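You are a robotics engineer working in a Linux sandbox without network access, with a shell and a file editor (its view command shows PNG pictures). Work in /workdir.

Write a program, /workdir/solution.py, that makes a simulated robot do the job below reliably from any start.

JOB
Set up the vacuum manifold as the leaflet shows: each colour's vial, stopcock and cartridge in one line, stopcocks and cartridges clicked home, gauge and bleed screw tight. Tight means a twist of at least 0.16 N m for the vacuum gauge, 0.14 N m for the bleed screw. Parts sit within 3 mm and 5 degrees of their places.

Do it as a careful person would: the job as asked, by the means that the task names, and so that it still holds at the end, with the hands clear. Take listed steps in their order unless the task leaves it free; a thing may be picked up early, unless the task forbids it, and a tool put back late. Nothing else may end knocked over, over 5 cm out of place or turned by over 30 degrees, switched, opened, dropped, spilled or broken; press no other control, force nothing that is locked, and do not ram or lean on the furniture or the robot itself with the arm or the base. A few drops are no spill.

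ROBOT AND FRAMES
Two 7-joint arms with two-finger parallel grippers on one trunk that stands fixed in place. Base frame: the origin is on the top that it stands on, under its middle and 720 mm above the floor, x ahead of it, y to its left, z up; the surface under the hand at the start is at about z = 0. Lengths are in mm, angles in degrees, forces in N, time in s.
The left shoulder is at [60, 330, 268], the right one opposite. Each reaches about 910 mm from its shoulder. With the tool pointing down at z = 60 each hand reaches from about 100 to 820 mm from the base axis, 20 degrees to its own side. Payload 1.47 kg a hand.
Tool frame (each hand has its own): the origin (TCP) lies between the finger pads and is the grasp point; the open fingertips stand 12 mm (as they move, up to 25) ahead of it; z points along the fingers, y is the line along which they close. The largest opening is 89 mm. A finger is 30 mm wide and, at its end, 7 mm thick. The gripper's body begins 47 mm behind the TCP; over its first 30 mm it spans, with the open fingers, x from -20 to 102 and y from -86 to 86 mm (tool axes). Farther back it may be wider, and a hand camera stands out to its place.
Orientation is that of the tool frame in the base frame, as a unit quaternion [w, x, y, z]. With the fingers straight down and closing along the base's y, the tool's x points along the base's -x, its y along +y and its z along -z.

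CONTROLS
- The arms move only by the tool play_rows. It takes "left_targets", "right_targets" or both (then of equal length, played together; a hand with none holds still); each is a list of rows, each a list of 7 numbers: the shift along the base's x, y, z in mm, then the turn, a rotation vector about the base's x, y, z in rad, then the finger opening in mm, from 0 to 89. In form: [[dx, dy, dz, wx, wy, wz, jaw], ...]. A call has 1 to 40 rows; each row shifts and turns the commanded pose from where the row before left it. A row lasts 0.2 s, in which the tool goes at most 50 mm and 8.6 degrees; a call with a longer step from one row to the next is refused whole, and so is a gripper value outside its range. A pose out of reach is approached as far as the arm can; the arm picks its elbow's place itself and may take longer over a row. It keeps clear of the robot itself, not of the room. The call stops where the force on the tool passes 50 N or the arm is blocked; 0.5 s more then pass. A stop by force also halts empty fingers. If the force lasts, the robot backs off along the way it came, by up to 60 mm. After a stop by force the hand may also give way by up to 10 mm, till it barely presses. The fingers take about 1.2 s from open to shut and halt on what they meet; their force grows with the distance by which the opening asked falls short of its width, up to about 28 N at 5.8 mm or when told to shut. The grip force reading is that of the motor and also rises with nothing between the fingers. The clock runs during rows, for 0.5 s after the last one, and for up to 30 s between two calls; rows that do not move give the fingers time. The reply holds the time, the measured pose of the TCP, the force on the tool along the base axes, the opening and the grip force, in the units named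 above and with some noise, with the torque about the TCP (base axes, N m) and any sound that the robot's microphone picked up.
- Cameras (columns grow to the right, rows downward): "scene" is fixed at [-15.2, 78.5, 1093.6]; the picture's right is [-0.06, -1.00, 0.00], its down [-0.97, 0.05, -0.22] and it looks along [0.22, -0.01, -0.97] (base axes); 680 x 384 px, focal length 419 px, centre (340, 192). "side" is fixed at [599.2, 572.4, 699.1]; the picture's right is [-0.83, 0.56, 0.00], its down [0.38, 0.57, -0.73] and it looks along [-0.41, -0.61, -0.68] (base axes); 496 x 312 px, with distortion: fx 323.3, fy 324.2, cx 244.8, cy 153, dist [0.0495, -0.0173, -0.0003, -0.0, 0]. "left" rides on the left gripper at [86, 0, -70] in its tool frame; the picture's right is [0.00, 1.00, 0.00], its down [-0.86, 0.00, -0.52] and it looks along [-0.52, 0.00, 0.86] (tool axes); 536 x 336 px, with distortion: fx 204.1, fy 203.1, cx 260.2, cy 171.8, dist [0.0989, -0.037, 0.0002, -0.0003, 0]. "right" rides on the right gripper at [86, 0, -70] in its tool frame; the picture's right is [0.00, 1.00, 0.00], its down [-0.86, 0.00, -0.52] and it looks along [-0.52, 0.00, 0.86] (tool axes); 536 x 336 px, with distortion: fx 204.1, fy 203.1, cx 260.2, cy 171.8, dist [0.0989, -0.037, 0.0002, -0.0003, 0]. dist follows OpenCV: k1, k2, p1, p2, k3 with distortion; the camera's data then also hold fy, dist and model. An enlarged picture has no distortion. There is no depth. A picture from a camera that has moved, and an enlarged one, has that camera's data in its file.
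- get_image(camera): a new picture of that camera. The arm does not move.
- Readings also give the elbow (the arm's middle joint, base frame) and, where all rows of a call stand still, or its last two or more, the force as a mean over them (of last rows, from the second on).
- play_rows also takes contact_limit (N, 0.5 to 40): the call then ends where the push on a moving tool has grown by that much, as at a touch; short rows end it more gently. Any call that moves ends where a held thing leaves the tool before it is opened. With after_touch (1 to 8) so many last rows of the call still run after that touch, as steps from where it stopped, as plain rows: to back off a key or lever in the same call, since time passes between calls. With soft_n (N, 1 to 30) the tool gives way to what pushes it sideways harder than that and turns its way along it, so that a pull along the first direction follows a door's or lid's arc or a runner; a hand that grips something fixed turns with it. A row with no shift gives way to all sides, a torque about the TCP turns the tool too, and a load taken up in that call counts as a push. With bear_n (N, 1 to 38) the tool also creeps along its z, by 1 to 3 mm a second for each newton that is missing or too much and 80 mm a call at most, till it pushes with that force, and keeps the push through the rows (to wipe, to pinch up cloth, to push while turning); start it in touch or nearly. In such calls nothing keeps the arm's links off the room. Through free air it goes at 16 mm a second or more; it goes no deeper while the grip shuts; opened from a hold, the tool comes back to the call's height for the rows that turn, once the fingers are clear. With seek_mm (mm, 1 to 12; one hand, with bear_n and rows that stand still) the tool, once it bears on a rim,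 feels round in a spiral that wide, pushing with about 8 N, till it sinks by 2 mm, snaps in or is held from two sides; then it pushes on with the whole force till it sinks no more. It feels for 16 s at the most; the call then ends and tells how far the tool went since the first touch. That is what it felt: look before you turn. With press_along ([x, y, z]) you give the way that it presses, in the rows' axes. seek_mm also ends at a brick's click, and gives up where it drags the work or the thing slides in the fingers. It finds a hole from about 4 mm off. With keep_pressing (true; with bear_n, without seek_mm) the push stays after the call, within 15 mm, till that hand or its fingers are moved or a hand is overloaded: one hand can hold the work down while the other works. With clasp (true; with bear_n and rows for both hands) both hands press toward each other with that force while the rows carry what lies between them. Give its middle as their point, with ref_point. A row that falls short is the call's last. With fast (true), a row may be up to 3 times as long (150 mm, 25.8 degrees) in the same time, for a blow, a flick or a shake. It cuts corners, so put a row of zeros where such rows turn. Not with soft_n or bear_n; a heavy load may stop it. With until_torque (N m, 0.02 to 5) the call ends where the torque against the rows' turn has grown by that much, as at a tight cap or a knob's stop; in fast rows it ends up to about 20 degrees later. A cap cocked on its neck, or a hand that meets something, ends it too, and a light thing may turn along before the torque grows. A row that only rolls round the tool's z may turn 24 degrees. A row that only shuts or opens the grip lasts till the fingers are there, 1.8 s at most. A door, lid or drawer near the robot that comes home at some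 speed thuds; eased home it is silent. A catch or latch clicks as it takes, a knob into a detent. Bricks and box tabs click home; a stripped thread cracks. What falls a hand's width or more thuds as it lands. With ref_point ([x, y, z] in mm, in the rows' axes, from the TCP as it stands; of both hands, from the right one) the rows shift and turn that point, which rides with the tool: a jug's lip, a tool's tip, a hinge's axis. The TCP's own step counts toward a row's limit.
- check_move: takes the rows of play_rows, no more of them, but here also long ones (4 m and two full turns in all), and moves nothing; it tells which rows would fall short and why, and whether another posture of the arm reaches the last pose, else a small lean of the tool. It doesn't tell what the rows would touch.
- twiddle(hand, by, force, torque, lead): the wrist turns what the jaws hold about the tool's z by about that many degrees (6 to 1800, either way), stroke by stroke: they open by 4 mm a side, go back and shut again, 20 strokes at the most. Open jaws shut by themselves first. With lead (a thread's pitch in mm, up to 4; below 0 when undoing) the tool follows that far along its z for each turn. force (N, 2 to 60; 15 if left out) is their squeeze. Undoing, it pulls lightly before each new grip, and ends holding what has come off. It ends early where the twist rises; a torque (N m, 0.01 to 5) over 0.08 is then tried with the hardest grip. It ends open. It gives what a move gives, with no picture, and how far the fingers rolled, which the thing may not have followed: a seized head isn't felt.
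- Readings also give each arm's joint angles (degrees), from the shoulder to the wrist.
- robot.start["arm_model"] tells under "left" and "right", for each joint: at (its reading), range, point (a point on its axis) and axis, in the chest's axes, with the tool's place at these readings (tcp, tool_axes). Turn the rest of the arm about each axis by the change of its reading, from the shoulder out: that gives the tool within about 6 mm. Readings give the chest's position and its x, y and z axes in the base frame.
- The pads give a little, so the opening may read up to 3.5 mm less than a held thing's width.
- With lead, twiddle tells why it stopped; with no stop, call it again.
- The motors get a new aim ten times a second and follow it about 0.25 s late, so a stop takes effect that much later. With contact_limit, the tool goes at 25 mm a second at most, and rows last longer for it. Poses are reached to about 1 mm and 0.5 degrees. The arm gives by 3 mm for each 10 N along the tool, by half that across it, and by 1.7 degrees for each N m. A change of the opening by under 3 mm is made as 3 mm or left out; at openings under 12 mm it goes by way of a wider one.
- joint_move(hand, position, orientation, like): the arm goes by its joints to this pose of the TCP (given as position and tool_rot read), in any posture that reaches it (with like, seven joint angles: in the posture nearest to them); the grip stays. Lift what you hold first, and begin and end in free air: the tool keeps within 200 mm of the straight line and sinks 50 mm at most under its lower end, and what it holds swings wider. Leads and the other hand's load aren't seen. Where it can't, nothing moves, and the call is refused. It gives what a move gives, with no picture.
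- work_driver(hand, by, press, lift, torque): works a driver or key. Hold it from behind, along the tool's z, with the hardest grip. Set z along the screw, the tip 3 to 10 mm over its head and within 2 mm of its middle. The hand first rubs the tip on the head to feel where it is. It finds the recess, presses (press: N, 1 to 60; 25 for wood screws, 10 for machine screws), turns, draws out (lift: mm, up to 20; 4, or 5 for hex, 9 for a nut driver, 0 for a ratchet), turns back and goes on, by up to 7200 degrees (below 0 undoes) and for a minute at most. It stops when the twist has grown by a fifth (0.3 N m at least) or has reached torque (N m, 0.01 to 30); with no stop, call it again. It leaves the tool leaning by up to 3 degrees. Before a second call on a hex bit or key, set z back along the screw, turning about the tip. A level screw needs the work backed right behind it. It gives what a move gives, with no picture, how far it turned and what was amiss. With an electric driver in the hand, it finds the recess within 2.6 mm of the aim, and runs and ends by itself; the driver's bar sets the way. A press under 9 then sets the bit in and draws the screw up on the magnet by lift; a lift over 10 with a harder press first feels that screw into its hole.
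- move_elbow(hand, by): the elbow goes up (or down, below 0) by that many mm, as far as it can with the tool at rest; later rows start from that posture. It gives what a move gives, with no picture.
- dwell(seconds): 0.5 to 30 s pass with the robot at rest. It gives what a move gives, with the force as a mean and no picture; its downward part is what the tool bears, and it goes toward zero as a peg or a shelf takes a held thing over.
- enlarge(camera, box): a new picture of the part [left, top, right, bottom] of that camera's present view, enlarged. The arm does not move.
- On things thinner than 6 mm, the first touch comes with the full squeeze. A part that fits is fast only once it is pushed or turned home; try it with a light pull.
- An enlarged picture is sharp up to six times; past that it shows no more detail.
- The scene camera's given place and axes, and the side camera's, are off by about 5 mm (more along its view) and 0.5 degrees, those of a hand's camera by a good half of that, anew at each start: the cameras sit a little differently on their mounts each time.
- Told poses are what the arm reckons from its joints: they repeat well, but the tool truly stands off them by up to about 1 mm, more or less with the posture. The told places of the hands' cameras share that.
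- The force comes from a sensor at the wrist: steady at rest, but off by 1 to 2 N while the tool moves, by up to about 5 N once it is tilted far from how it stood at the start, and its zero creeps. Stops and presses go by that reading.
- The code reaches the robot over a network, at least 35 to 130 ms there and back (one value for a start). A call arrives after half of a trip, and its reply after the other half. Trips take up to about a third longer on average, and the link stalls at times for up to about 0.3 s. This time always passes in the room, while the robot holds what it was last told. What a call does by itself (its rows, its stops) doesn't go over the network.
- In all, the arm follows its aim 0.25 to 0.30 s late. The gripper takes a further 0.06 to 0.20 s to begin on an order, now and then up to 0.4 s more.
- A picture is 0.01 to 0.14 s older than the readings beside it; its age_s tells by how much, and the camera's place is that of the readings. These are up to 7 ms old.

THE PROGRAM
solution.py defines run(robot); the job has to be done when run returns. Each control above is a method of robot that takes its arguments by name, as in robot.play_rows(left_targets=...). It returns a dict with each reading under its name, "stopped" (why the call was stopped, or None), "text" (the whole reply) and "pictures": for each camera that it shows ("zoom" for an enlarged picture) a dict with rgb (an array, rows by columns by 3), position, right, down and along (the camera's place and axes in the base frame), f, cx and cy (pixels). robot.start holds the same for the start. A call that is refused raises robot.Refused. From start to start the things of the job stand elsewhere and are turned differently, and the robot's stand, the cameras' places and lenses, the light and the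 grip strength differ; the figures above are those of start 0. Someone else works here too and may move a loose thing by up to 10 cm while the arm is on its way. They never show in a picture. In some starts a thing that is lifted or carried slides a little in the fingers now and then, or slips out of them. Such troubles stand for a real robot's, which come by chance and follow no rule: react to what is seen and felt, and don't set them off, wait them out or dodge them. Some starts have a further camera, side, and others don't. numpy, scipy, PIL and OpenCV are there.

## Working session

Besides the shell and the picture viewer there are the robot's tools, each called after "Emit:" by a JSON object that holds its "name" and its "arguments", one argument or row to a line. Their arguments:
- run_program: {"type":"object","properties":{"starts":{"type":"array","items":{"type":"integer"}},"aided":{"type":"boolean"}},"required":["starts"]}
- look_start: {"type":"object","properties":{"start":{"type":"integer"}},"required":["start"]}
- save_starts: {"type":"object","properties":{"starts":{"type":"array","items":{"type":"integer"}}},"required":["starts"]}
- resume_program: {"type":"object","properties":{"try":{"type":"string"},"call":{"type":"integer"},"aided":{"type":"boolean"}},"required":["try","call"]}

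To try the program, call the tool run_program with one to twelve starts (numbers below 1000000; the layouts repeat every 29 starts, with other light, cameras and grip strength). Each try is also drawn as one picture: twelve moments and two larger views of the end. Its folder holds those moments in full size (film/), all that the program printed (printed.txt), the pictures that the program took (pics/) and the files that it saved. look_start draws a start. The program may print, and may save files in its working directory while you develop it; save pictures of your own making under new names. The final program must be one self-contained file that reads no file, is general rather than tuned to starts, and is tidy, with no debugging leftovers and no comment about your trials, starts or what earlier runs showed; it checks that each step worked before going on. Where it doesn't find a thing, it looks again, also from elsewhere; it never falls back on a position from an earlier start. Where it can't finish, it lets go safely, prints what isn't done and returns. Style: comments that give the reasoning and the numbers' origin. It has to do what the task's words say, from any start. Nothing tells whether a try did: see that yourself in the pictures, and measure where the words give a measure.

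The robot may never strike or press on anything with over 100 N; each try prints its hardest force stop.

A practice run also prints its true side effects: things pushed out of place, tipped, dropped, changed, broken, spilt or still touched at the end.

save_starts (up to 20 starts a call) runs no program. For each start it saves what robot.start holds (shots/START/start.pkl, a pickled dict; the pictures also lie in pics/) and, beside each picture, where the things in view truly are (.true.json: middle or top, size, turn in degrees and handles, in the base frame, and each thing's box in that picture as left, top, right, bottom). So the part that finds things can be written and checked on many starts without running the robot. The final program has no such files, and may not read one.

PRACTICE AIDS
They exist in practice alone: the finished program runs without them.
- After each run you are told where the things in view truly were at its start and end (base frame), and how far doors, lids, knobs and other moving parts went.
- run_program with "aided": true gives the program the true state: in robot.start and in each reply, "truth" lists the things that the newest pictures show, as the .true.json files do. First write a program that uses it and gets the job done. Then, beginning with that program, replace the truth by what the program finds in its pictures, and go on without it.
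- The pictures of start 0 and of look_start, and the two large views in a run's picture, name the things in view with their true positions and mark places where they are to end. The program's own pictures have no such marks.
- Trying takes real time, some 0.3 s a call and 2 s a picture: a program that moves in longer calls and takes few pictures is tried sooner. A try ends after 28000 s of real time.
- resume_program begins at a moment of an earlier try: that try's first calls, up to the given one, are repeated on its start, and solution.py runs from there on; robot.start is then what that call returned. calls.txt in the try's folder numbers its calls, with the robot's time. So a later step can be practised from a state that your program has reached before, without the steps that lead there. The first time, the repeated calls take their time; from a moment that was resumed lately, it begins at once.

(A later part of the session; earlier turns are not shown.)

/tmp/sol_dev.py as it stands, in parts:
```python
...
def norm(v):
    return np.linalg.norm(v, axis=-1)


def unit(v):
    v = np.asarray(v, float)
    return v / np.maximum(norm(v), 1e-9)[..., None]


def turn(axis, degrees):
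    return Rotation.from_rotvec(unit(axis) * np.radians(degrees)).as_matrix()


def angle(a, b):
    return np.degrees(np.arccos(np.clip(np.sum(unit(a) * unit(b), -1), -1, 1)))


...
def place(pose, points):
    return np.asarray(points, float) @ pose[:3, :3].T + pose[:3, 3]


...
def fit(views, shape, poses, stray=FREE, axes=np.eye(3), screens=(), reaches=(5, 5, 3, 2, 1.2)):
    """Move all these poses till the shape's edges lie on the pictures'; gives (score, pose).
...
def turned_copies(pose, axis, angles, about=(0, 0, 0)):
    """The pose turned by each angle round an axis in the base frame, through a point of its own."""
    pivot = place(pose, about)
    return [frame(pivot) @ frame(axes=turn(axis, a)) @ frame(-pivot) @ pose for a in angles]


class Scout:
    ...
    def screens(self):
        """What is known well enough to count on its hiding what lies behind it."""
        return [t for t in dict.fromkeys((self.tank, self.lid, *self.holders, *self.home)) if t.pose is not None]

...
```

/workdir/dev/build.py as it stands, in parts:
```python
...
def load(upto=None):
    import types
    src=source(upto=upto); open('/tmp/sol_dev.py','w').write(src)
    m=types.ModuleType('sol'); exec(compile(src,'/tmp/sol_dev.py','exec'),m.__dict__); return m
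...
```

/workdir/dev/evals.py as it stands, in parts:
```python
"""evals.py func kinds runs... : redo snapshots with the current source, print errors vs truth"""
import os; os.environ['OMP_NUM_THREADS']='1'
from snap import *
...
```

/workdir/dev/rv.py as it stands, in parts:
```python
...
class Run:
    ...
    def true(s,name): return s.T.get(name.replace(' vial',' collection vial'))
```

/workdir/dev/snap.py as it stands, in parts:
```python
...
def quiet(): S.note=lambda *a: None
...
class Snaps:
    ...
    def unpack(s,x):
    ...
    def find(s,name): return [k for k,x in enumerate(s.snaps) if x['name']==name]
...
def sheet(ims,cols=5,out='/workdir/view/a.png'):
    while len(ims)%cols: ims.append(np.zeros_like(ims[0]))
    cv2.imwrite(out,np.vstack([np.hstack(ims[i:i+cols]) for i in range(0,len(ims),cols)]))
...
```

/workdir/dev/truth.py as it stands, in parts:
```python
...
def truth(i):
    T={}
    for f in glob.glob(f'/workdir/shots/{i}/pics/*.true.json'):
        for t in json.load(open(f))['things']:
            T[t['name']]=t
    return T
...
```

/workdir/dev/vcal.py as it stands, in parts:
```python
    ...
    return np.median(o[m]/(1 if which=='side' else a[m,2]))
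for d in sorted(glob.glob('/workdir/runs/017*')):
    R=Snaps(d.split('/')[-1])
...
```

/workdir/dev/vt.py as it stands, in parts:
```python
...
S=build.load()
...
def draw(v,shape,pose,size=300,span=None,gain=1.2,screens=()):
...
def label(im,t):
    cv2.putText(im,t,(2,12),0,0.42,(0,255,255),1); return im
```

```bash
cd /workdir && grep -h -E '^(CONFIRM|track .* vial |SET |SETBACK|  light|  seek|PICK)' runs/017_start2/log.txt | cut -c1-230 | head -70; for s in 0 1 4 6; do echo == $s; grep -B1 -h CONFIRM runs/017_start$s/log.txt | grep track | cut -c1-200; done
```

```text
PICK green vial left set in cost 0.1 tool [[316.0, 591.6, 88.1] z[0.0, -0.0, -1.0] x[0.56, 0.83, 0.0]] w 16.6 30.6 grip [[0.0, 0.0, 83.1] z[-0.0, 0.0, -1.0] x[0.5, 0.87, -0.0]] pic #57 err [-0.0, -0.4, -0.0] tilt 0/0 yaw -69.0
track green vial 0.82 [[316.1, 591.8, 5.0] z[-0.0, -0.0, 1.0] x[1.0, -0.07, 0.0]] moved 0.19 pic #62 err [0.1, -0.2, -0.0] tilt 0/0 yaw -69.0
SET green vial left [[324.0, 188.1, 91.3] z[0.007, 0.005, -1.0] x[1.0, -0.0, 0.01]] cost 0.0
  light [0.33, 0.11, -0.37]
track green vial 0.62 [[324.4, 188.4, 8.0] z[-0.0, 0.0, 1.0] x[0.5, -0.87, 0.0]] moved 0.71 pic #84 err [1.4, -0.6, -0.0] tilt 0/1 yaw -124.0
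CONFIRM green vial True 0.71
PICK red vial left set in cost 0.1 tool [[273.2, 574.6, 88.1] z[-0.0, 0.0, -1.0] x[-0.04, -1.0, -0.0]] w 16.5 30.5 grip [[-0.0, 0.0, 83.1] z[0.0, -0.0, -1.0] x[-0.0, -1.0, 0.0]] pic #88 err [1.2, 0.6, -0.0] tilt 0/0 yaw -69.0
track red vial 0.85 [[272.8, 573.9, 5.0] z[0.0, -0.0, 1.0] x[1.0, -0.04, -0.0]] moved 0.87 pic #93 err [0.8, -0.1, -0.0] tilt 0/0 yaw -69.0
SET red vial left [[324.3, 272.9, 90.7] z[0.0, -0.003, -1.0] x[1.0, -0.0, 0.0]] cost 0.13
  light [0.83, -0.02, 0.25]
track red vial 0.77 [[324.8, 272.5, 8.0] z[0.0, -0.0, 1.0] x[0.0, 1.0, 0.0]] moved 0.31 pic #111 err [1.8, -0.5, -0.0] tilt 0/0 yaw 24.0
CONFIRM red vial True 0.31
PICK yellow vial left set in cost 0.45 tool [[188.7, 541.3, 88.0] z[-0.104, -0.004, -0.995] x[0.99, 0.04, -0.1]] w 16.5 30.5 grip [[7.1, -0.0, 82.7] z[-0.105, -0.0, -0.995] x[0.99, -0.0, -0.1]] pic #115 err [0.1, 0.2, -0.0] tilt 0
track yellow vial 0.75 [[187.3, 540.8, 5.0] z[0.0, -0.0, 1.0] x[1.0, 0.04, -0.0]] moved 0.49 pic #120 err [0.3, -0.2, -0.0] tilt 0/0 yaw -69.0
SET yellow vial left [[326.2, 230.9, 89.9] z[-0.106, -0.002, -0.994] x[0.99, -0.0, -0.11]] cost 0.0
  light [0.63, 0.17, -0.46]
track yellow vial 0.66 [[329.3, 230.5, 8.0] z[-0.0, 0.0, 1.0] x[1.0, -0.0, 0.0]] moved 4.5 pic #139 err [6.3, -0.5, -0.0] tilt 0/0 yaw -72.0
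CONFIRM yellow vial True 4.5
SETBACK the yellow vial doesn't sit right
PICK blue vial left set in cost 0.1 tool [[230.0, 557.5, 88.1] z[0.0, 0.0, -1.0] x[-0.83, 0.56, -0.0]] w 16.6 30.6 grip [[0.0, -0.0, 83.1] z[-0.0, -0.0, -1.0] x[-0.87, 0.5, 0.0]] pic #143 err [1.0, -0.5, -0.0] tilt 0/0 yaw -69.0
track blue vial 0.85 [[229.7, 557.7, 5.0] z[-0.0, 0.0, 1.0] x[1.0, -0.07, 0.0]] moved 0.36 pic #148 err [0.7, -0.3, -0.0] tilt 0/0 yaw -69.0
SET blue vial left [[325.1, 147.0, 90.6] z[-0.006, -0.002, -1.0] x[-1.0, 0.0, 0.01]] cost 0.0
  light [0.17, -0.37, 0.4]
track blue vial 0.65 [[324.8, 146.3, 8.0] z[-0.0, -0.0, 1.0] x[0.86, 0.5, 0.0]] moved 0.72 pic #168 err [0.8, -0.7, 0.0] tilt 0/0 yaw -35.0
CONFIRM blue vial True 0.72
PICK yellow vial left set in cost 2.35 tool [[327.7, 225.6, 92.2] z[-0.186, 0.284, -0.941] x[-0.98, 0.02, 0.2]] w 16.59 23.59 grip [[5.4, 0.0, 82.9] z[-0.079, -0.0, -0.997] x[-0.85, 0.52, 0.07]] pic #172 err [-6.2, 7.7, 4.4] tilt 
track yellow vial 0.38 [[303.2, 246.0, 15.3] z[0.287, -0.26, 0.922] x[0.81, 0.58, -0.09]] moved 3.77 pic #177 err [-9.2, 5.4, 4.4] tilt 23/0 yaw -72.0
SETBACK the yellow vial isn't where it was
PICK yellow vial right set in cost 1.0 tool [[322.0, 228.4, 88.1] z[0.0, -0.0, -1.0] x[-1.0, -0.05, 0.0]] w 16.57 23.57 grip [[0.0, -0.0, 83.1] z[-0.0, 0.0, -1.0] x[-0.97, 0.26, 0.0]] pic #186 err [-1.0, -2.6, -3.0] tilt 0/0 yaw -
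track yellow vial 0.57 [[322.1, 230.2, 5.0] z[0.0, 0.0, 1.0] x[0.95, 0.31, -0.0]] moved 1.75 pic #195 err [-0.9, -0.8, -3.0] tilt 0/0 yaw -72.0
SET yellow vial right [[325.1, 231.1, 90.6] z[0.006, -0.002, -1.0] x[-1.0, 0.0, -0.01]] cost 0.0
SETBACK the yellow vial has slid in the fingers
SET yellow vial right [[322.0, 230.6, 88.7] z[0.123, 0.022, -0.992] x[0.99, -0.01, 0.12]] cost 0.0
  light [-0.7, 1.0, 31.84]
  seek [-1.48, 0.85, -1.6]
track yellow vial 0.66 [[319.6, 229.4, 8.0] z[0.0, -0.0, 1.0] x[-0.96, -0.27, -0.0]] moved 4.53 pic #222 err [-3.4, -1.6, -1.0] tilt 0/9 yaw 110.0
CONFIRM yellow vial True 4.53
SETBACK the yellow vial doesn't sit right
PICK yellow vial left set in cost 1.22 tool [[273.3, -351.5, 43.5] z[0.208, -0.002, -0.978] x[0.98, -0.01, 0.21]] w 16.59 30.59 grip [[18.3, -0.0, 80.6] z[-0.271, 0.0, -0.962] x[0.14, 0.99, -0.04]] pic #287 err [-32.3, -582.6, -44
SETBACK joint_move was refused: it found no way there; nothing moved
PICK yellow vial left set in cost 1.78 tool [[317.9, 229.7, 88.1] z[0.0, 0.0, -1.0] x[1.0, -0.05, -0.0]] w 16.5 30.5 grip [[0.0, -0.0, 83.1] z[-0.0, 0.0, -1.0] x[1.0, -0.0, -0.0]] pic #345 err [-5.1, -1.3, -4.0] tilt 0/9 yaw 110.0
track yellow vial 0.64 [[319.3, 229.7, 5.0] z[-0.0, -0.0, 1.0] x[1.0, -0.05, 0.0]] moved 1.33 pic #352 err [-3.7, -1.3, -4.0] tilt 0/9 yaw 110.0
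SET yellow vial left [[324.0, 230.1, 91.5] z[-0.006, -0.002, -1.0] x[-0.97, -0.26, 0.01]] cost 0.59
SETBACK the yellow vial has slid in the fingers
SET yellow vial left [[326.3, 235.3, 87.9] z[-0.032, -0.191, -0.981] x[-0.0, 0.98, -0.19]] cost 1.52
  light [0.78, -0.07, 0.22]
track yellow vial 0.7 [[324.4, 230.9, 8.0] z[0.0, -0.0, 1.0] x[-0.0, 1.0, 0.0]] moved 0.41 pic #392 err [1.4, -0.1, -0.0] tilt 0/1 yaw -161.0
CONFIRM yellow vial True 0.41
PICK manifold lid left set in cost 0.72 tool [[269.2, 445.9, 46.0] z[-0.103, -0.019, -0.995] x[0.98, 0.18, -0.1]] w 10.0 24.0 grip [[3.2, 31.0, 45.9] z[-0.105, 0.0, -0.995] x[0.99, -0.0, -0.1]] pic #396 err [1.3, 0.1, 0.0] tilt 0/
SET manifold lid left [[361.4, 208.4, 131.9] z[0.008, 0.104, -0.995] x[-0.0, -0.99, -0.1]] cost 0.0
  light [-0.06, -0.53, -0.26]
CONFIRM manifold lid True 0.48
PICK vacuum gauge left set in cost 0.05 tool [[448.8, 33.3, 47.5] z[-0.0, 0.0, -1.0] x[-0.94, -0.34, -0.0]] w 39.78 53.78 grip [[0.0, -0.0, 47.5] z[-0.0, 0.0, -1.0] x[-0.97, -0.26, 0.0]] pic #426 err [0.8, -0.7, -0.8] tilt 0/0 yaw
SET vacuum gauge left [[324.2, 314.4, 151.5] z[-0.005, 0.007, -1.0] x[-0.0, 1.0, 0.01]] cost 0.0
  light [0.15, 0.51, 2.22]
CONFIRM vacuum gauge True 1.16
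PICK bleed screw left set in cost 0.13 tool [[458.8, 180.1, 43.5] z[0.0, 0.0, -1.0] x[-0.53, 0.85, 0.0]] w 23.56 37.56 grip [[-0.0, 0.0, 43.5] z[0.0, 0.0, -1.0] x[-0.5, 0.87, -0.0]] pic #456 err [0.8, 0.1, -0.1] tilt 0/0 yaw 87.0
SET bleed screw left [[324.0, 104.5, 147.6] z[0.003, 0.002, -1.0] x[-0.0, 1.0, 0.0]] cost 0.0
  light [-0.16, -0.22, 5.22]
CONFIRM bleed screw True 1.81
PICK red stopcock right pass cost 1.69 tool [[326.3, -221.6, 26.7] z[-0.0, -0.0, -1.0] x[0.98, -0.19, -0.0]] w 18.1 32.1 grip [[-2.8, -2.6, 20.2] z[1.0, 0.0, -0.0] x[0.0, 0.94, 0.34]] pic #488 err [-0.5, -0.6, -0.4] tilt 90/90 yaw
SETBACK the other hand didn't get the red stopcock right
SETBACK the other hand didn't get the red stopcock right
== 0
track yellow vial 0.67 [[270.0, 82.5, 8.0] z[0.0, 0.0, 1.0] x[0.0, 1.0, -0.0]] moved 3.59 pic #80 err [-3.0, 1.5, -0.0] tilt 0/1 yaw 10.0
track blue vial 0.62 [[278.5, -2.7, 8.0] z[-0.0, 0.0, 1.0] x[1.0, 0.0, 0.0]] moved 4.19 pic #115 err [4.5, 0.3, -0.0] tilt 0/0 yaw -83.0
track green vial 0.63 [[270.4, 38.3, 8.0] z[0.0, -0.0, 1.0] x[0.71, 0.71, 0.0]] moved 3.54 pic #146 err [-3.6, -1.7, -0.0] tilt 0/1 yaw -22.0
track red vial 0.62 [[269.7, 121.9, 8.0] z[0.0, 0.0, 1.0] x[0.96, -0.27, 0.0]] moved 4.73 pic #180 err [-3.3, -1.1, -0.0] tilt 0/0 yaw -111.0
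track green vial 0.59 [[279.4, 37.0, 8.0] z[-0.0, -0.0, 1.0] x[-1.0, -0.01, -0.0]] moved 5.28 pic #218 err [4.4, -1.0, -1.0] tilt 0/10 yaw 160.0
== 1
track yellow vial 0.68 [[327.4, 230.9, 8.0] z[-0.0, -0.0, 1.0] x[-0.26, -0.97, -0.0]] moved 3.68 pic #83 err [3.4, -0.1, -0.0] tilt 0/0 yaw 161.0
track blue vial 0.67 [[320.3, 147.5, 8.0] z[0.0, 0.0, 1.0] x[0.26, 0.97, -0.0]] moved 3.53 pic #112 err [-3.7, -0.5, -0.0] tilt 0/0 yaw -12.0
track red vial 0.69 [[326.9, 272.9, 8.0] z[-0.0, 0.0, 1.0] x[0.0, 1.0, -0.0]] moved 2.84 pic #141 err [3.9, -0.1, 0.0] tilt 0/0 yaw 12.0
track green vial 0.6 [[320.2, 189.0, 8.0] z[0.0, -0.0, 1.0] x[-0.5, -0.86, -0.0]] moved 3.53 pic #168 err [-3.8, -0.0, -0.0] tilt 0/0 yaw 157.0
track yellow vial 0.73 [[321.0, 231.0, 8.0] z[-0.0, 0.0, 1.0] x[1.0, -0.01, 0.0]] moved 2.96 pic #202 err [-3.0, -0.0, -0.0] tilt 0/1 yaw 151.0
track blue vial 0.6 [[320.6, 146.4, 8.0] z[0.0, -0.0, 1.0] x[1.0, 0.0, -0.0]] moved 3.68 pic #240 err [-2.4, -0.6, -1.0] tilt 0/8 yaw -2.0
track green vial 0.54 [[323.8, 188.8, 8.0] z[-0.0, -0.0, 1.0] x[1.0, -0.0, 0.0]] moved 0.26 pic #280 err [-0.2, -0.2, -0.0] tilt 0/0 yaw 168.0
== 4
track yellow vial 0.72 [[327.3, 31.4, 8.0] z[-0.0, 0.0, 1.0] x[0.01, -1.0, 0.0]] moved 2.83 pic #73 err [3.3, 0.4, 0.0] tilt 0/0 yaw -161.0
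track green vial 0.64 [[323.5, -11.1, 8.0] z[-0.0, 0.0, 1.0] x[0.5, 0.87, -0.0]] moved 0.33 pic #104 err [0.5, -0.1, -0.0] tilt 0/1 yaw -17.0
track red vial 0.61 [[327.5, 72.7, 8.0] z[-0.0, 0.0, 1.0] x[0.26, 0.97, -0.0]] moved 3.91 pic #133 err [3.5, -0.3, -0.0] tilt 0/0 yaw 3.0
track blue vial 0.67 [[327.3, -53.5, 8.0] z[-0.0, 0.0, 1.0] x[0.71, 0.7, -0.0]] moved 3.81 pic #160 err [4.3, -0.5, -0.0] tilt 0/0 yaw -33.0
track red vial 0.69 [[323.6, 74.1, 8.0] z[0.0, -0.0, 1.0] x[-0.15, -0.99, -0.0]] moved 0.15 pic #206 err [-0.4, 0.1, -0.0] tilt 0/0 yaw 0.0
== 6
track yellow vial 0.55 [[324.3, -20.1, 8.0] z[-0.0, -0.0, 1.0] x[0.86, -0.5, -0.0]] moved 0.56 pic #104 err [0.3, -1.1, -0.0] tilt 0/4 yaw -114.0
track blue vial 0.63 [[326.7, -103.7, 8.0] z[-0.0, 0.0, 1.0] x[-0.25, 0.97, -0.0]] moved 2.88 pic #132 err [3.7, -0.7, -0.0] tilt 0/0 yaw 19.0
track red vial 0.68 [[327.7, 22.9, 8.0] z[-0.0, -0.0, 1.0] x[-0.01, 1.0, 0.0]] moved 3.27 pic #163 err [3.7, -0.1, -0.0] tilt 0/0 yaw 6.0
track green vial 0.67 [[321.3, -61.2, 8.0] z[0.0, -0.0, 1.0] x[-1.0, 0.0, 0.0]] moved 3.61 pic #192 err [-2.7, -0.2, 0.0] tilt 0/1 yaw 106.0
```

```bash
cd /workdir && ls runs/017_start2 && cat runs/017_start2/printed.txt | head -30; python - <<'E'
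import json
t=json.load(open('/workdir/shots/2/pics/000_scene.true.json')) if False else None
import glob
print(glob.glob('/workdir/shots/2/pics/*'))
E
```

```text
calls.txt
film
film.png
log.txt
pics
printed.txt
snaps.pkl
solution.py
the yellow vial doesn't sit right
the yellow vial isn't where it was
the yellow vial has slid in the fingers
the yellow vial doesn't sit right
joint_move was refused: it found no way there; nothing moved
the yellow vial has slid in the fingers
the other hand didn't get the red stopcock right
the other hand didn't get the red stopcock right
dev stop
['/workdir/shots/2/pics/000_scene.png', '/workdir/shots/2/pics/000_left.json', '/workdir/shots/2/pics/000_left.png', '/workdir/shots/2/pics/000_side.true.json', '/workdir/shots/2/pics/000_scene.json', '/workdir/shots/2/pics/000_scene.true.json', '/workdir/shots/2/pics/000_right.true.json', '/workdir/shots/2/pics/000_right.png', '/workdir/shots/2/pics/000_left.true.json', '/workdir/shots/2/pics/000_side.json', '/workdir/shots/2/pics/000_right.json', '/workdir/shots/2/pics/000_side.png']
```

```bash
cd /workdir
cat > dev/conf.py <<'E'
import os; os.environ['OMP_NUM_THREADS']='1'
from snap import *
quiet()
ims=[]
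for d in sorted(glob.glob('/workdir/runs/017*')):
    R=Snaps(d.split('/')[-1])
    for k in R.find('track'):
        t=R.unpack(R.snaps[k]['args'][0])
        if getattr(t,'kind','')!='vial': continue
        f,a,kw=R.load(k)
        if t not in R.job.scout.home: continue
        seat=t.pose
        poses=[seat]+[S.turned_copies(seat,S.turn(S.Z,y)@S.X,(7,),t.shape.middle)[0] for y in range(0,360,60)]
        sc,p=S.fit(a[1],t.shape,poses,(.7,.7,.5,8,8,1),screens=R.job.scout.screens(),reaches=(3,3,2,1.2))
        tr=R.truth[t.name]
        v=a[1][0]
        print(R.start,k,t.name,round(sc,2),'tilt',S.angle(p[:3,2],S.Z).round(1),'true',tr['tilt'],'err',(S.place(p,t.shape.middle)-tr['centre']).round(1), 'z',p[:3,2].round(2),'eye',S.unit(v.eye-t.middle).round(2))
        ims.append(label(draw(v,t.shape,p,260,span=100,screens=R.job.scout.screens()),f"{R.start}@{k} {S.angle(p[:3,2],S.Z):.1f}/{tr['tilt']}"))
sheet(ims,7)
E
python dev/conf.py
```

```text
0 14 yellow vial 0.68 tilt 1.2 true 1 err [ 0.2  1.3 -0.2] z [0.02 0.   1.  ] eye [-0.48  0.    0.88]
0 26 blue vial 0.64 tilt 0.3 true 0 err [ 0.7  0.3 -0.2] z [ 0. -0.  1.] eye [ 0.47 -0.01  0.88]
0 35 green vial 0.54 tilt 0.5 true 1 err [-0.1 -1.7 -0.1] z [0.01 0.   1.  ] eye [-0.48  0.    0.88]
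0 44 red vial 0.63 tilt 0.9 true 0 err [ 0.9 -1.3 -0.2] z [-0.    0.02  1.  ] eye [-0.48  0.    0.88]
0 59 green vial 0.39 tilt 5.7 true 10 err [-0.7 -0.4 -1. ] z [ 0.09 -0.04  1.  ] eye [-0.39 -0.02  0.92]
1 16 yellow vial 0.64 tilt 1.0 true 0 err [-0.1  0.2 -0.1] z [-0.02 -0.01  1.  ] eye [ 0.51 -0.01  0.86]
1 25 blue vial 0.71 tilt 0.8 true 0 err [-0.4 -0.5 -0.1] z [ 0.01 -0.    1.  ] eye [-0.48 -0.01  0.88]
1 34 red vial 0.72 tilt 1.4 true 0 err [ 0.7  0.1 -0. ] z [-0.02 -0.01  1.  ] eye [0.48 0.01 0.88]
1 42 green vial 0.64 tilt 0.9 true 0 err [-0.3  0.3 -0.1] z [ 0.01 -0.01  1.  ] eye [-0.47 -0.    0.88]
1 52 yellow vial 0.68 tilt 1.3 true 1 err [-0.5 -0.  -0.2] z [ 0.02 -0.    1.  ] eye [-0.45 -0.    0.89]
1 65 blue vial 0.45 tilt 5.5 true 8 err [ 1.   0.2 -1. ] z [-0.09 -0.03  1.  ] eye [0.35 0.   0.94]
1 79 green vial 0.68 tilt 0.6 true 0 err [-0.2 -0.1 -0.1] z [-0.   -0.01  1.  ] eye [0.47 0.01 0.88]
2 17 green vial 0.66 tilt 0.6 true 1 err [ 1.7 -0.5 -0. ] z [-0.01 -0.    1.  ] eye [ 0.5  -0.    0.87]
2 26 red vial 0.68 tilt 1.5 true 0 err [ 1.5 -0.5 -0.1] z [-0.03 -0.    1.  ] eye [ 0.5  -0.    0.87]
2 35 yellow vial 0.63 tilt 0.8 true 0 err [ 1.7 -0.3 -0.1] z [-0.01 -0.01  1.  ] eye [ 0.57 -0.    0.82]
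2 43 blue vial 0.72 tilt 1.1 true 0 err [ 1.2 -0.5 -0.1] z [ 0.02 -0.01  1.  ] eye [-0.5  -0.    0.87]
2 59 yellow vial 0.42 tilt 6.7 true 9 err [ 0.6 -0.9 -0.9] z [-0.11 -0.03  0.99] eye [0.37 0.   0.93]
2 97 yellow vial 0.75 tilt 1.2 true 1 err [ 1.2 -0.4 -0. ] z [ 0.02 -0.01  1.  ] eye [0.02 0.57 0.82]
4 13 yellow vial 0.66 tilt 0.3 true 0 err [ 0.4  0.2 -0.1] z [-0.  0.  1.] eye [0.41 0.   0.91]
4 22 green vial 0.67 tilt 0.2 true 1 err [ 0.4 -0.2 -0. ] z [-0.  0.  1.] eye [ 0.49 -0.02  0.87]
4 31 red vial 0.72 tilt 0.8 true 0 err [-0.2 -0.4 -0.1] z [-0.01  0.01  1.  ] eye [ 0.49 -0.02  0.87]
4 39 blue vial 0.7 tilt 0.5 true 0 err [ 0.4 -0.2 -0.1] z [-0.01 -0.    1.  ] eye [ 0.5  -0.03  0.87]
4 52 red vial 0.74 tilt 0.4 true 0 err [-0.3  0.1 -0.1] z [ 0.01 -0.    1.  ] eye [-0.57  0.02  0.82]
6 23 yellow vial 0.61 tilt 5.4 true 4 err [-0.1 -0.3 -0.1] z [-0.08 -0.05  1.  ] eye [ 0.4  -0.03  0.92]
6 33 blue vial 0.65 tilt 1.2 true 0 err [ 0.6 -0.5 -0. ] z [-0.02 -0.01  1.  ] eye [ 0.47 -0.02  0.88]
6 42 red vial 0.69 tilt 1.1 true 0 err [ 0.4  0.1 -0.1] z [-0.02 -0.    1.  ] eye [ 0.49 -0.    0.87]
6 50 green vial 0.65 tilt 0.9 true 1 err [ 0.9  0.3 -0.1] z [ 0.   -0.01  1.  ] eye [-0.48  0.    0.87]
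```

```bash
cd /workdir && python - <<'E'
import sys; sys.path.insert(0,'dev')
from truth import truth
import numpy as np
t=truth(2)
print(type(t))
for k,v in t.items(): print(k,{a:b for a,b in v.items() if a not in('name','box')})
for i in range(29):
    t=truth(i)
    print(i,[ (k,v['centre']) for k,v in t.items() if any(w in k for w in('pump','seal','tank'))], [k for k in t if k not in truth(2)])
E
cat dev/truth.py; grep twidd runs/017_start2/log.txt | cut -c1-420
```

```text
<class 'dict'>
manifold lid {'centre': [272.0, 415.0, 19.0], 'size': [250.0, 82.0, 38.0], 'yaw': 11.0, 'tilt': 0, 'foot_top_z': [0.0, 38.0]}
red collection vial {'centre': [273.0, 575.0, 42.0], 'size': [16.0, 16.0, 74.0], 'yaw': -69.0, 'tilt': 0, 'foot_top_z': [5.0, 79.0]}
yellow collection vial {'centre': [187.0, 541.0, 42.0], 'size': [16.0, 16.0, 74.0], 'yaw': -69.0, 'tilt': 0, 'foot_top_z': [5.0, 79.0]}
green collection vial {'centre': [316.0, 592.0, 42.0], 'size': [16.0, 16.0, 74.0], 'yaw': -69.0, 'tilt': 0, 'foot_top_z': [5.0, 79.0]}
blue collection vial {'centre': [230.0, 558.0, 42.0], 'size': [16.0, 16.0, 74.0], 'yaw': -69.0, 'tilt': 0, 'foot_top_z': [5.0, 79.0]}
vacuum gauge {'centre': [448.0, 34.0, 19.0], 'size': [40.0, 40.0, 37.0], 'yaw': -115.0, 'tilt': 0, 'foot_top_z': [0.0, 37.0]}
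bleed screw {'centre': [458.0, 180.0, 15.0], 'size': [25.0, 25.0, 30.0], 'yaw': 87.0, 'tilt': 0, 'foot_top_z': [0.0, 30.0]}
red stopcock {'centre': [338.0, -223.0, 6.0], 'size': [13.0, 18.0, 28.0], 'yaw': 80.0, 'tilt': 90, 'foot_top_z': [-3.0, 14.0]}
yellow stopcock {'centre': [138.0, 6.0, 6.0], 'size': [13.0, 18.0, 28.0], 'yaw': -75.0, 'tilt': 90, 'foot_top_z': [-3.0, 14.0]}
green stopcock {'centre': [574.0, -30.0, 6.0], 'size': [13.0, 18.0, 28.0], 'yaw': 165.0, 'tilt': 90, 'foot_top_z': [-3.0, 14.0]}
blue stopcock {'centre': [387.0, 290.0, 5.0], 'size': [13.0, 18.0, 28.0], 'yaw': 31.0, 'tilt': 90, 'foot_top_z': [-4.0, 15.0]}
red cartridge {'centre': [142.0, 123.0, 9.0], 'size': [21.0, 21.0, 73.0], 'yaw': 43.0, 'tilt': 87, 'foot_top_z': [-3.0, 21.0]}
yellow cartridge {'centre': [473.0, -174.0, 9.0], 'size': [21.0, 21.0, 73.0], 'yaw': 168.0, 'tilt': 87, 'foot_top_z': [-3.0, 21.0]}
green cartridge {'centre': [212.0, 192.0, 9.0], 'size': [21.0, 21.0, 73.0], 'yaw': 13.0, 'tilt': 87, 'foot_top_z': [-3.0, 21.0]}
blue cartridge {'centre': [171.0, 59.0, 9.0], 'size': [21.0, 21.0, 73.0], 'yaw': -3.0, 'tilt': 87, 'foot_top_z': [-3.0, 21.0]}
fittings holder {'centre': [320.0, -45.0, 8.0], 'size': [170.0, 190.0, 16.0], 'yaw': -90.0, 'tilt': 0, 'foot_top_z': [0.0, 16.0]}
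0 [] ['leaflet']
1 [] ['vial holder']
2 [] []
3 [('manifold tank', [330.0, -40.0, 46.0])] ['manifold tank']
4 [] ['leaflet']
5 [] []
6 [] []
7 [('manifold tank', [330.0, 110.0, 46.0])] ['manifold tank', 'leaflet']
8 [('manifold tank', [330.0, 110.0, 46.0])] ['manifold tank']
9 [('manifold tank', [330.0, 10.0, 46.0])] ['manifold tank']
10 [('manifold tank', [330.0, 10.0, 46.0])] ['manifold tank']
11 [] ['vial holder']
12 [] ['leaflet']
13 [] ['vial holder']
14 [('manifold tank', [330.0, 10.0, 46.0])] ['manifold tank']
15 [] []
16 [] ['leaflet']
17 [] ['leaflet']
18 [('manifold tank', [330.0, 210.0, 46.0])] ['manifold tank']
19 [] ['vial holder']
20 [] ['leaflet']
21 [] ['vial holder']
22 [] ['leaflet']
23 [('manifold tank', [280.0, 10.0, 46.0])] ['manifold tank']
24 [] ['leaflet']
25 [] []
26 [] ['leaflet']
27 [('manifold tank', [330.0, 60.0, 46.0])] ['manifold tank']
28 [] []
import json,glob
def truth(i):
    T={}
    for f in glob.glob(f'/workdir/shots/{i}/pics/*.true.json'):
        for t in json.load(open(f))['things']:
            T[t['name']]=t
    return T
if __name__=='__main__':
    import pickle,os
    for i in range(29):
        T=truth(i)
        d=pickle.load(open(f'/workdir/shots/{i}/start.pkl','rb'))
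        print(i,'cams',list(d['pictures']),'L',d['left_position'],'R',d['right_position'],'sh',d['arm_model']['left']['point'][0],d['chest position'], 'sc',d['pictures']['scene']['position'],d['pictures']['scene']['f'])
        s=''
        for n in sorted(T):
            t=T[n]
            nm=''.join(w[:2] if k else w[0] for k,w in enumerate(n.split()))
            if 'vial' in n and not ('green' in n or 'yellow' in n): continue
            s+=f"{nm}({t['centre'][0]:.0f},{t['centre'][1]:.0f},{t['centre'][2]:.0f};{t['yaw']:.0f},{t['tilt']}) "
        print('   ',s)
   . 673.3 #449 l twidd {'by': 720, 'force': 15, 'torque': 0.22, 'lead': 1.5} [324.0, 316.1, 152.8] F [0.3, -0.5, 0.0] gap 58.8 ['fingers rolled: 720.0', 'strokes: 5']
   . 713.1 #450 l twidd {'by': 720, 'force': 15, 'torque': 0.22, 'lead': 1.5} [324.6, 315.7, 154.5] F [0.0, -0.3, -0.1] gap 59.6 ['fingers rolled: 336.0', 'strokes: 5', 'stopped: the twist at the wrist rose to the torque asked for']
   . 793.5 #480 l twidd {'by': 720, 'force': 15, 'torque': 0.2, 'lead': 1.5} [323.7, 104.7, 150.2] F [-0.1, -0.2, 0.0] gap 37.2 ['fingers rolled: 720.0', 'strokes: 5']
   . 846.5 #481 l twidd {'by': 720, 'force': 15, 'torque': 0.2, 'lead': 1.5} [323.6, 105.8, 147.7] F [0.1, -0.1, 0.4] gap 36.3 ['fingers rolled: 720.0', 'strokes: 6']
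   . 907.5 #482 l twidd {'by': 720, 'force': 15, 'torque': 0.2, 'lead': 1.5} [324.0, 104.9, 144.8] F [0.0, 0.1, -0.1] gap 36.3 ['fingers rolled: 691.0', 'strokes: 7', 'stopped: the twist at the wrist rose to the torque asked for']
```

```bash
cd /workdir && python - <<'E'
import sys; sys.path.insert(0,'dev')
from snap import *
for d in sorted(glob.glob('/workdir/runs/017*')):
    R=Snaps(d.split('/')[-1]); T={}
    for s in R.snaps: T.update(s['world']['truth'])
    print(R.start,{k:(v['centre'],v['size'],v['yaw']) for k,v in T.items() if not any(w in k for w in('vial','cartridge','stopcock','gauge','bleed','lid'))})
E
ls runs/017_start2/film; sed -n 1,25p runs/017_start2/calls.txt | cut -c1-200
```

```text
0 {'fittings holder': ([270.0, -195.0, 8.0], [170.0, 190.0, 16.0], -90.0), 'manifold tank': ([280.0, 60.0, 46.0], [244.0, 76.0, 92.0], -90.0), 'leaflet': ([559.0, 60.0, 133.0], [420.0, 193.0, 265.0], -90.0)}
1 {'manifold tank': ([330.0, 210.0, 46.0], [244.0, 76.0, 92.0], -90.0), 'leaflet': ([609.0, 210.0, 133.0], [420.0, 193.0, 265.0], -90.0), 'new seal': ([280.0, -350.0, 14.0], [22.0, 22.0, 11.0], -90.0), 'fittings holder': ([320.0, -45.0, 8.0], [170.0, 190.0, 16.0], -90.0)}
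2 {'manifold tank': ([330.0, 210.0, 46.0], [244.0, 76.0, 92.0], -90.0), 'leaflet': ([586.0, 247.0, 133.0], [420.0, 193.0, 265.0], -90.0), 'fittings holder': ([320.0, -45.0, 8.0], [170.0, 190.0, 16.0], -90.0), 'new seal': ([280.0, -350.0, 14.0], [22.0, 22.0, 11.0], -90.0), 'pump head': ([320.0, -550.0, 62.0], [76.0, 52.0, 24.0], -90.0), 'scrap tray': ([300.0, -770.0, 11.0], [120.0, 90.0, 22.0], -93.0)}
4 {'fittings holder': ([320.0, -245.0, 8.0], [170.0, 190.0, 16.0], -90.0), 'manifold tank': ([330.0, 11.0, 46.0], [244.0, 76.0, 92.0], -90.0)}
6 {'manifold tank': ([332.0, -30.0, 46.0], [244.0, 76.0, 92.0], -91.0), 'fittings holder': ([320.0, -295.0, 8.0], [170.0, 190.0, 16.0], -90.0), 'leaflet': ([592.0, 13.0, 133.0], [420.0, 193.0, 265.0], -93.0)}
00_0s.png
01_36s.png
02_97s.png
03_126s.png
04_161s.png
05_208s.png
06_289s.png
07_369s.png
08_463s.png
09_575s.png
10_793s.png
11_969s.png
1 2.0 s joint_move
2 4.5 s joint_move
3 7.2 s joint_move
4 7.3 s enlarge
5 7.4 s enlarge
6 7.4 s enlarge
7 7.5 s enlarge
8 7.5 s enlarge
9 7.6 s enlarge
10 10.9 s joint_move
11 10.9 s enlarge
12 11.0 s enlarge
13 11.1 s enlarge
14 11.1 s enlarge
15 11.2 s enlarge
16 11.3 s enlarge
17 15.3 s joint_move
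18 15.3 s enlarge
19 15.4 s enlarge
20 15.4 s enlarge
21 15.5 s enlarge
22 15.6 s enlarge
23 15.6 s enlarge
24 19.7 s joint_move
25 19.7 s enlarge
```

View /workdir/runs/017_start2/film.png

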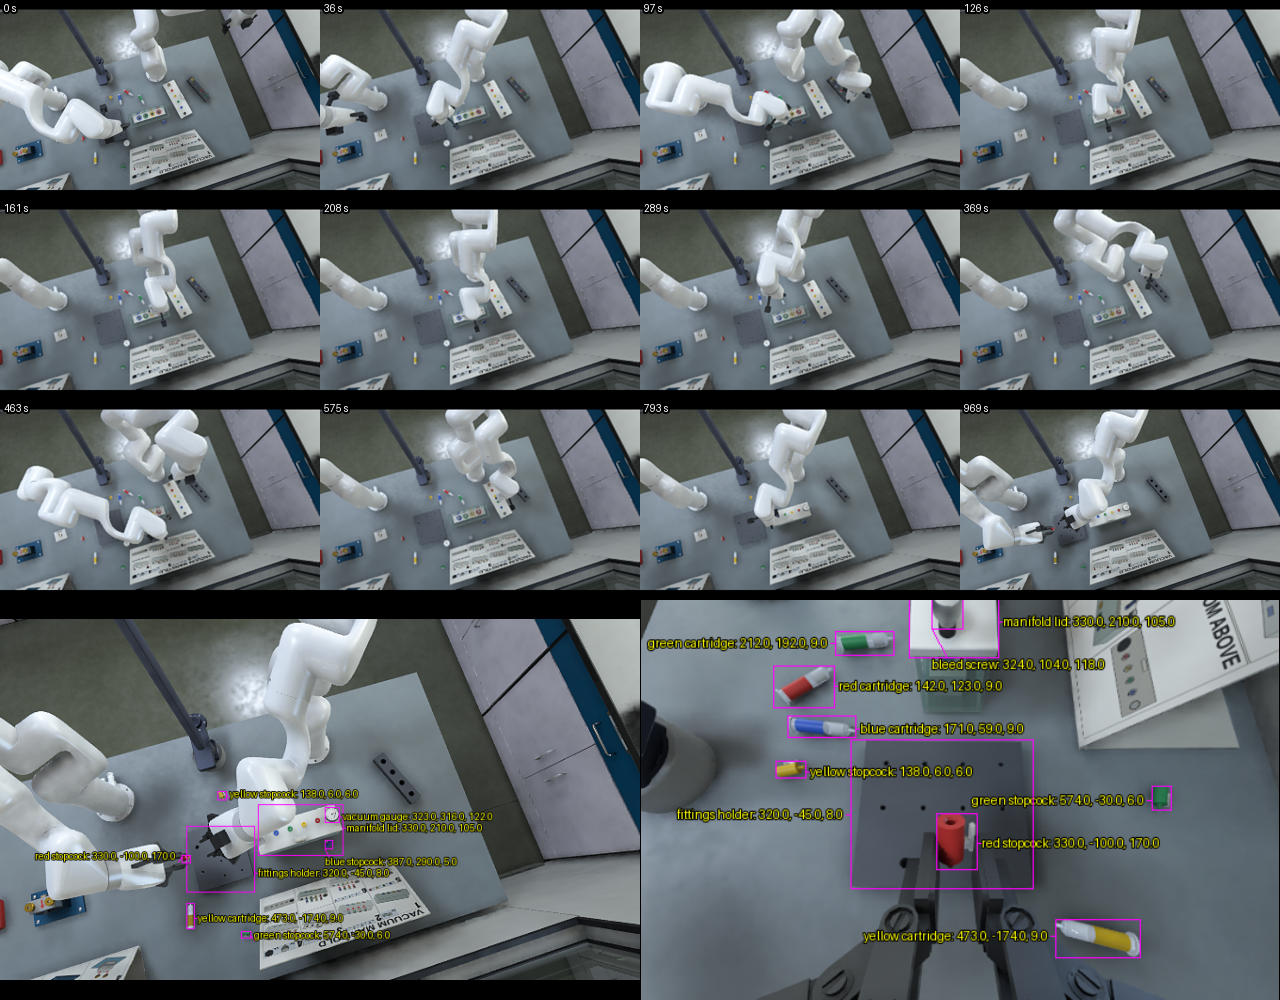

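```bash
cd /workdir && python - <<'E'
import sys; sys.path.insert(0,'dev')
from truth import truth
import numpy as np
for i in range(29):
    t=truth(i)
    h=t.get('fittings holder')
    if not h: print(i,'no holder'); continue
    c=np.array(h['centre'][:2]); pump=c+(0,-505); seal=c+(-40,-305)
    parts={k:np.array(v['centre'][:2]) for k,v in t.items() if any(w in k for w in('vial','cartridge','stopcock','gauge','bleed','lid'))}
    dp=min((np.linalg.norm(p-pump),k) for k,p in parts.items()); ds=min((np.linalg.norm(p-seal),k) for k,p in parts.items())
    print(i,len(parts),c,'pump',round(dp[0]),dp[1],'| seal',round(ds[0]),ds[1])
E
```

```text
0 no holder
1 no holder
2 15 [320. -45.] pump 327 red stopcock | seal 140 red stopcock
3 no holder
4 no holder
5 15 [320. -45.] pump 488 red cartridge | seal 298 red cartridge
6 15 [ 320. -295.] pump 362 yellow stopcock | seal 161 yellow stopcock
7 no holder
8 no holder
9 no holder
10 no holder
11 no holder
12 no holder
13 no holder
14 no holder
15 15 [320.  55.] pump 359 yellow stopcock | seal 161 yellow stopcock
16 no holder
17 no holder
18 no holder
19 no holder
20 no holder
21 no holder
22 no holder
23 no holder
24 no holder
25 15 [ 320. -345.] pump 454 blue stopcock | seal 254 blue stopcock
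26 no holder
27 no holder
28 15 [ 320. -145.] pump 356 red cartridge | seal 167 red stopcock
```

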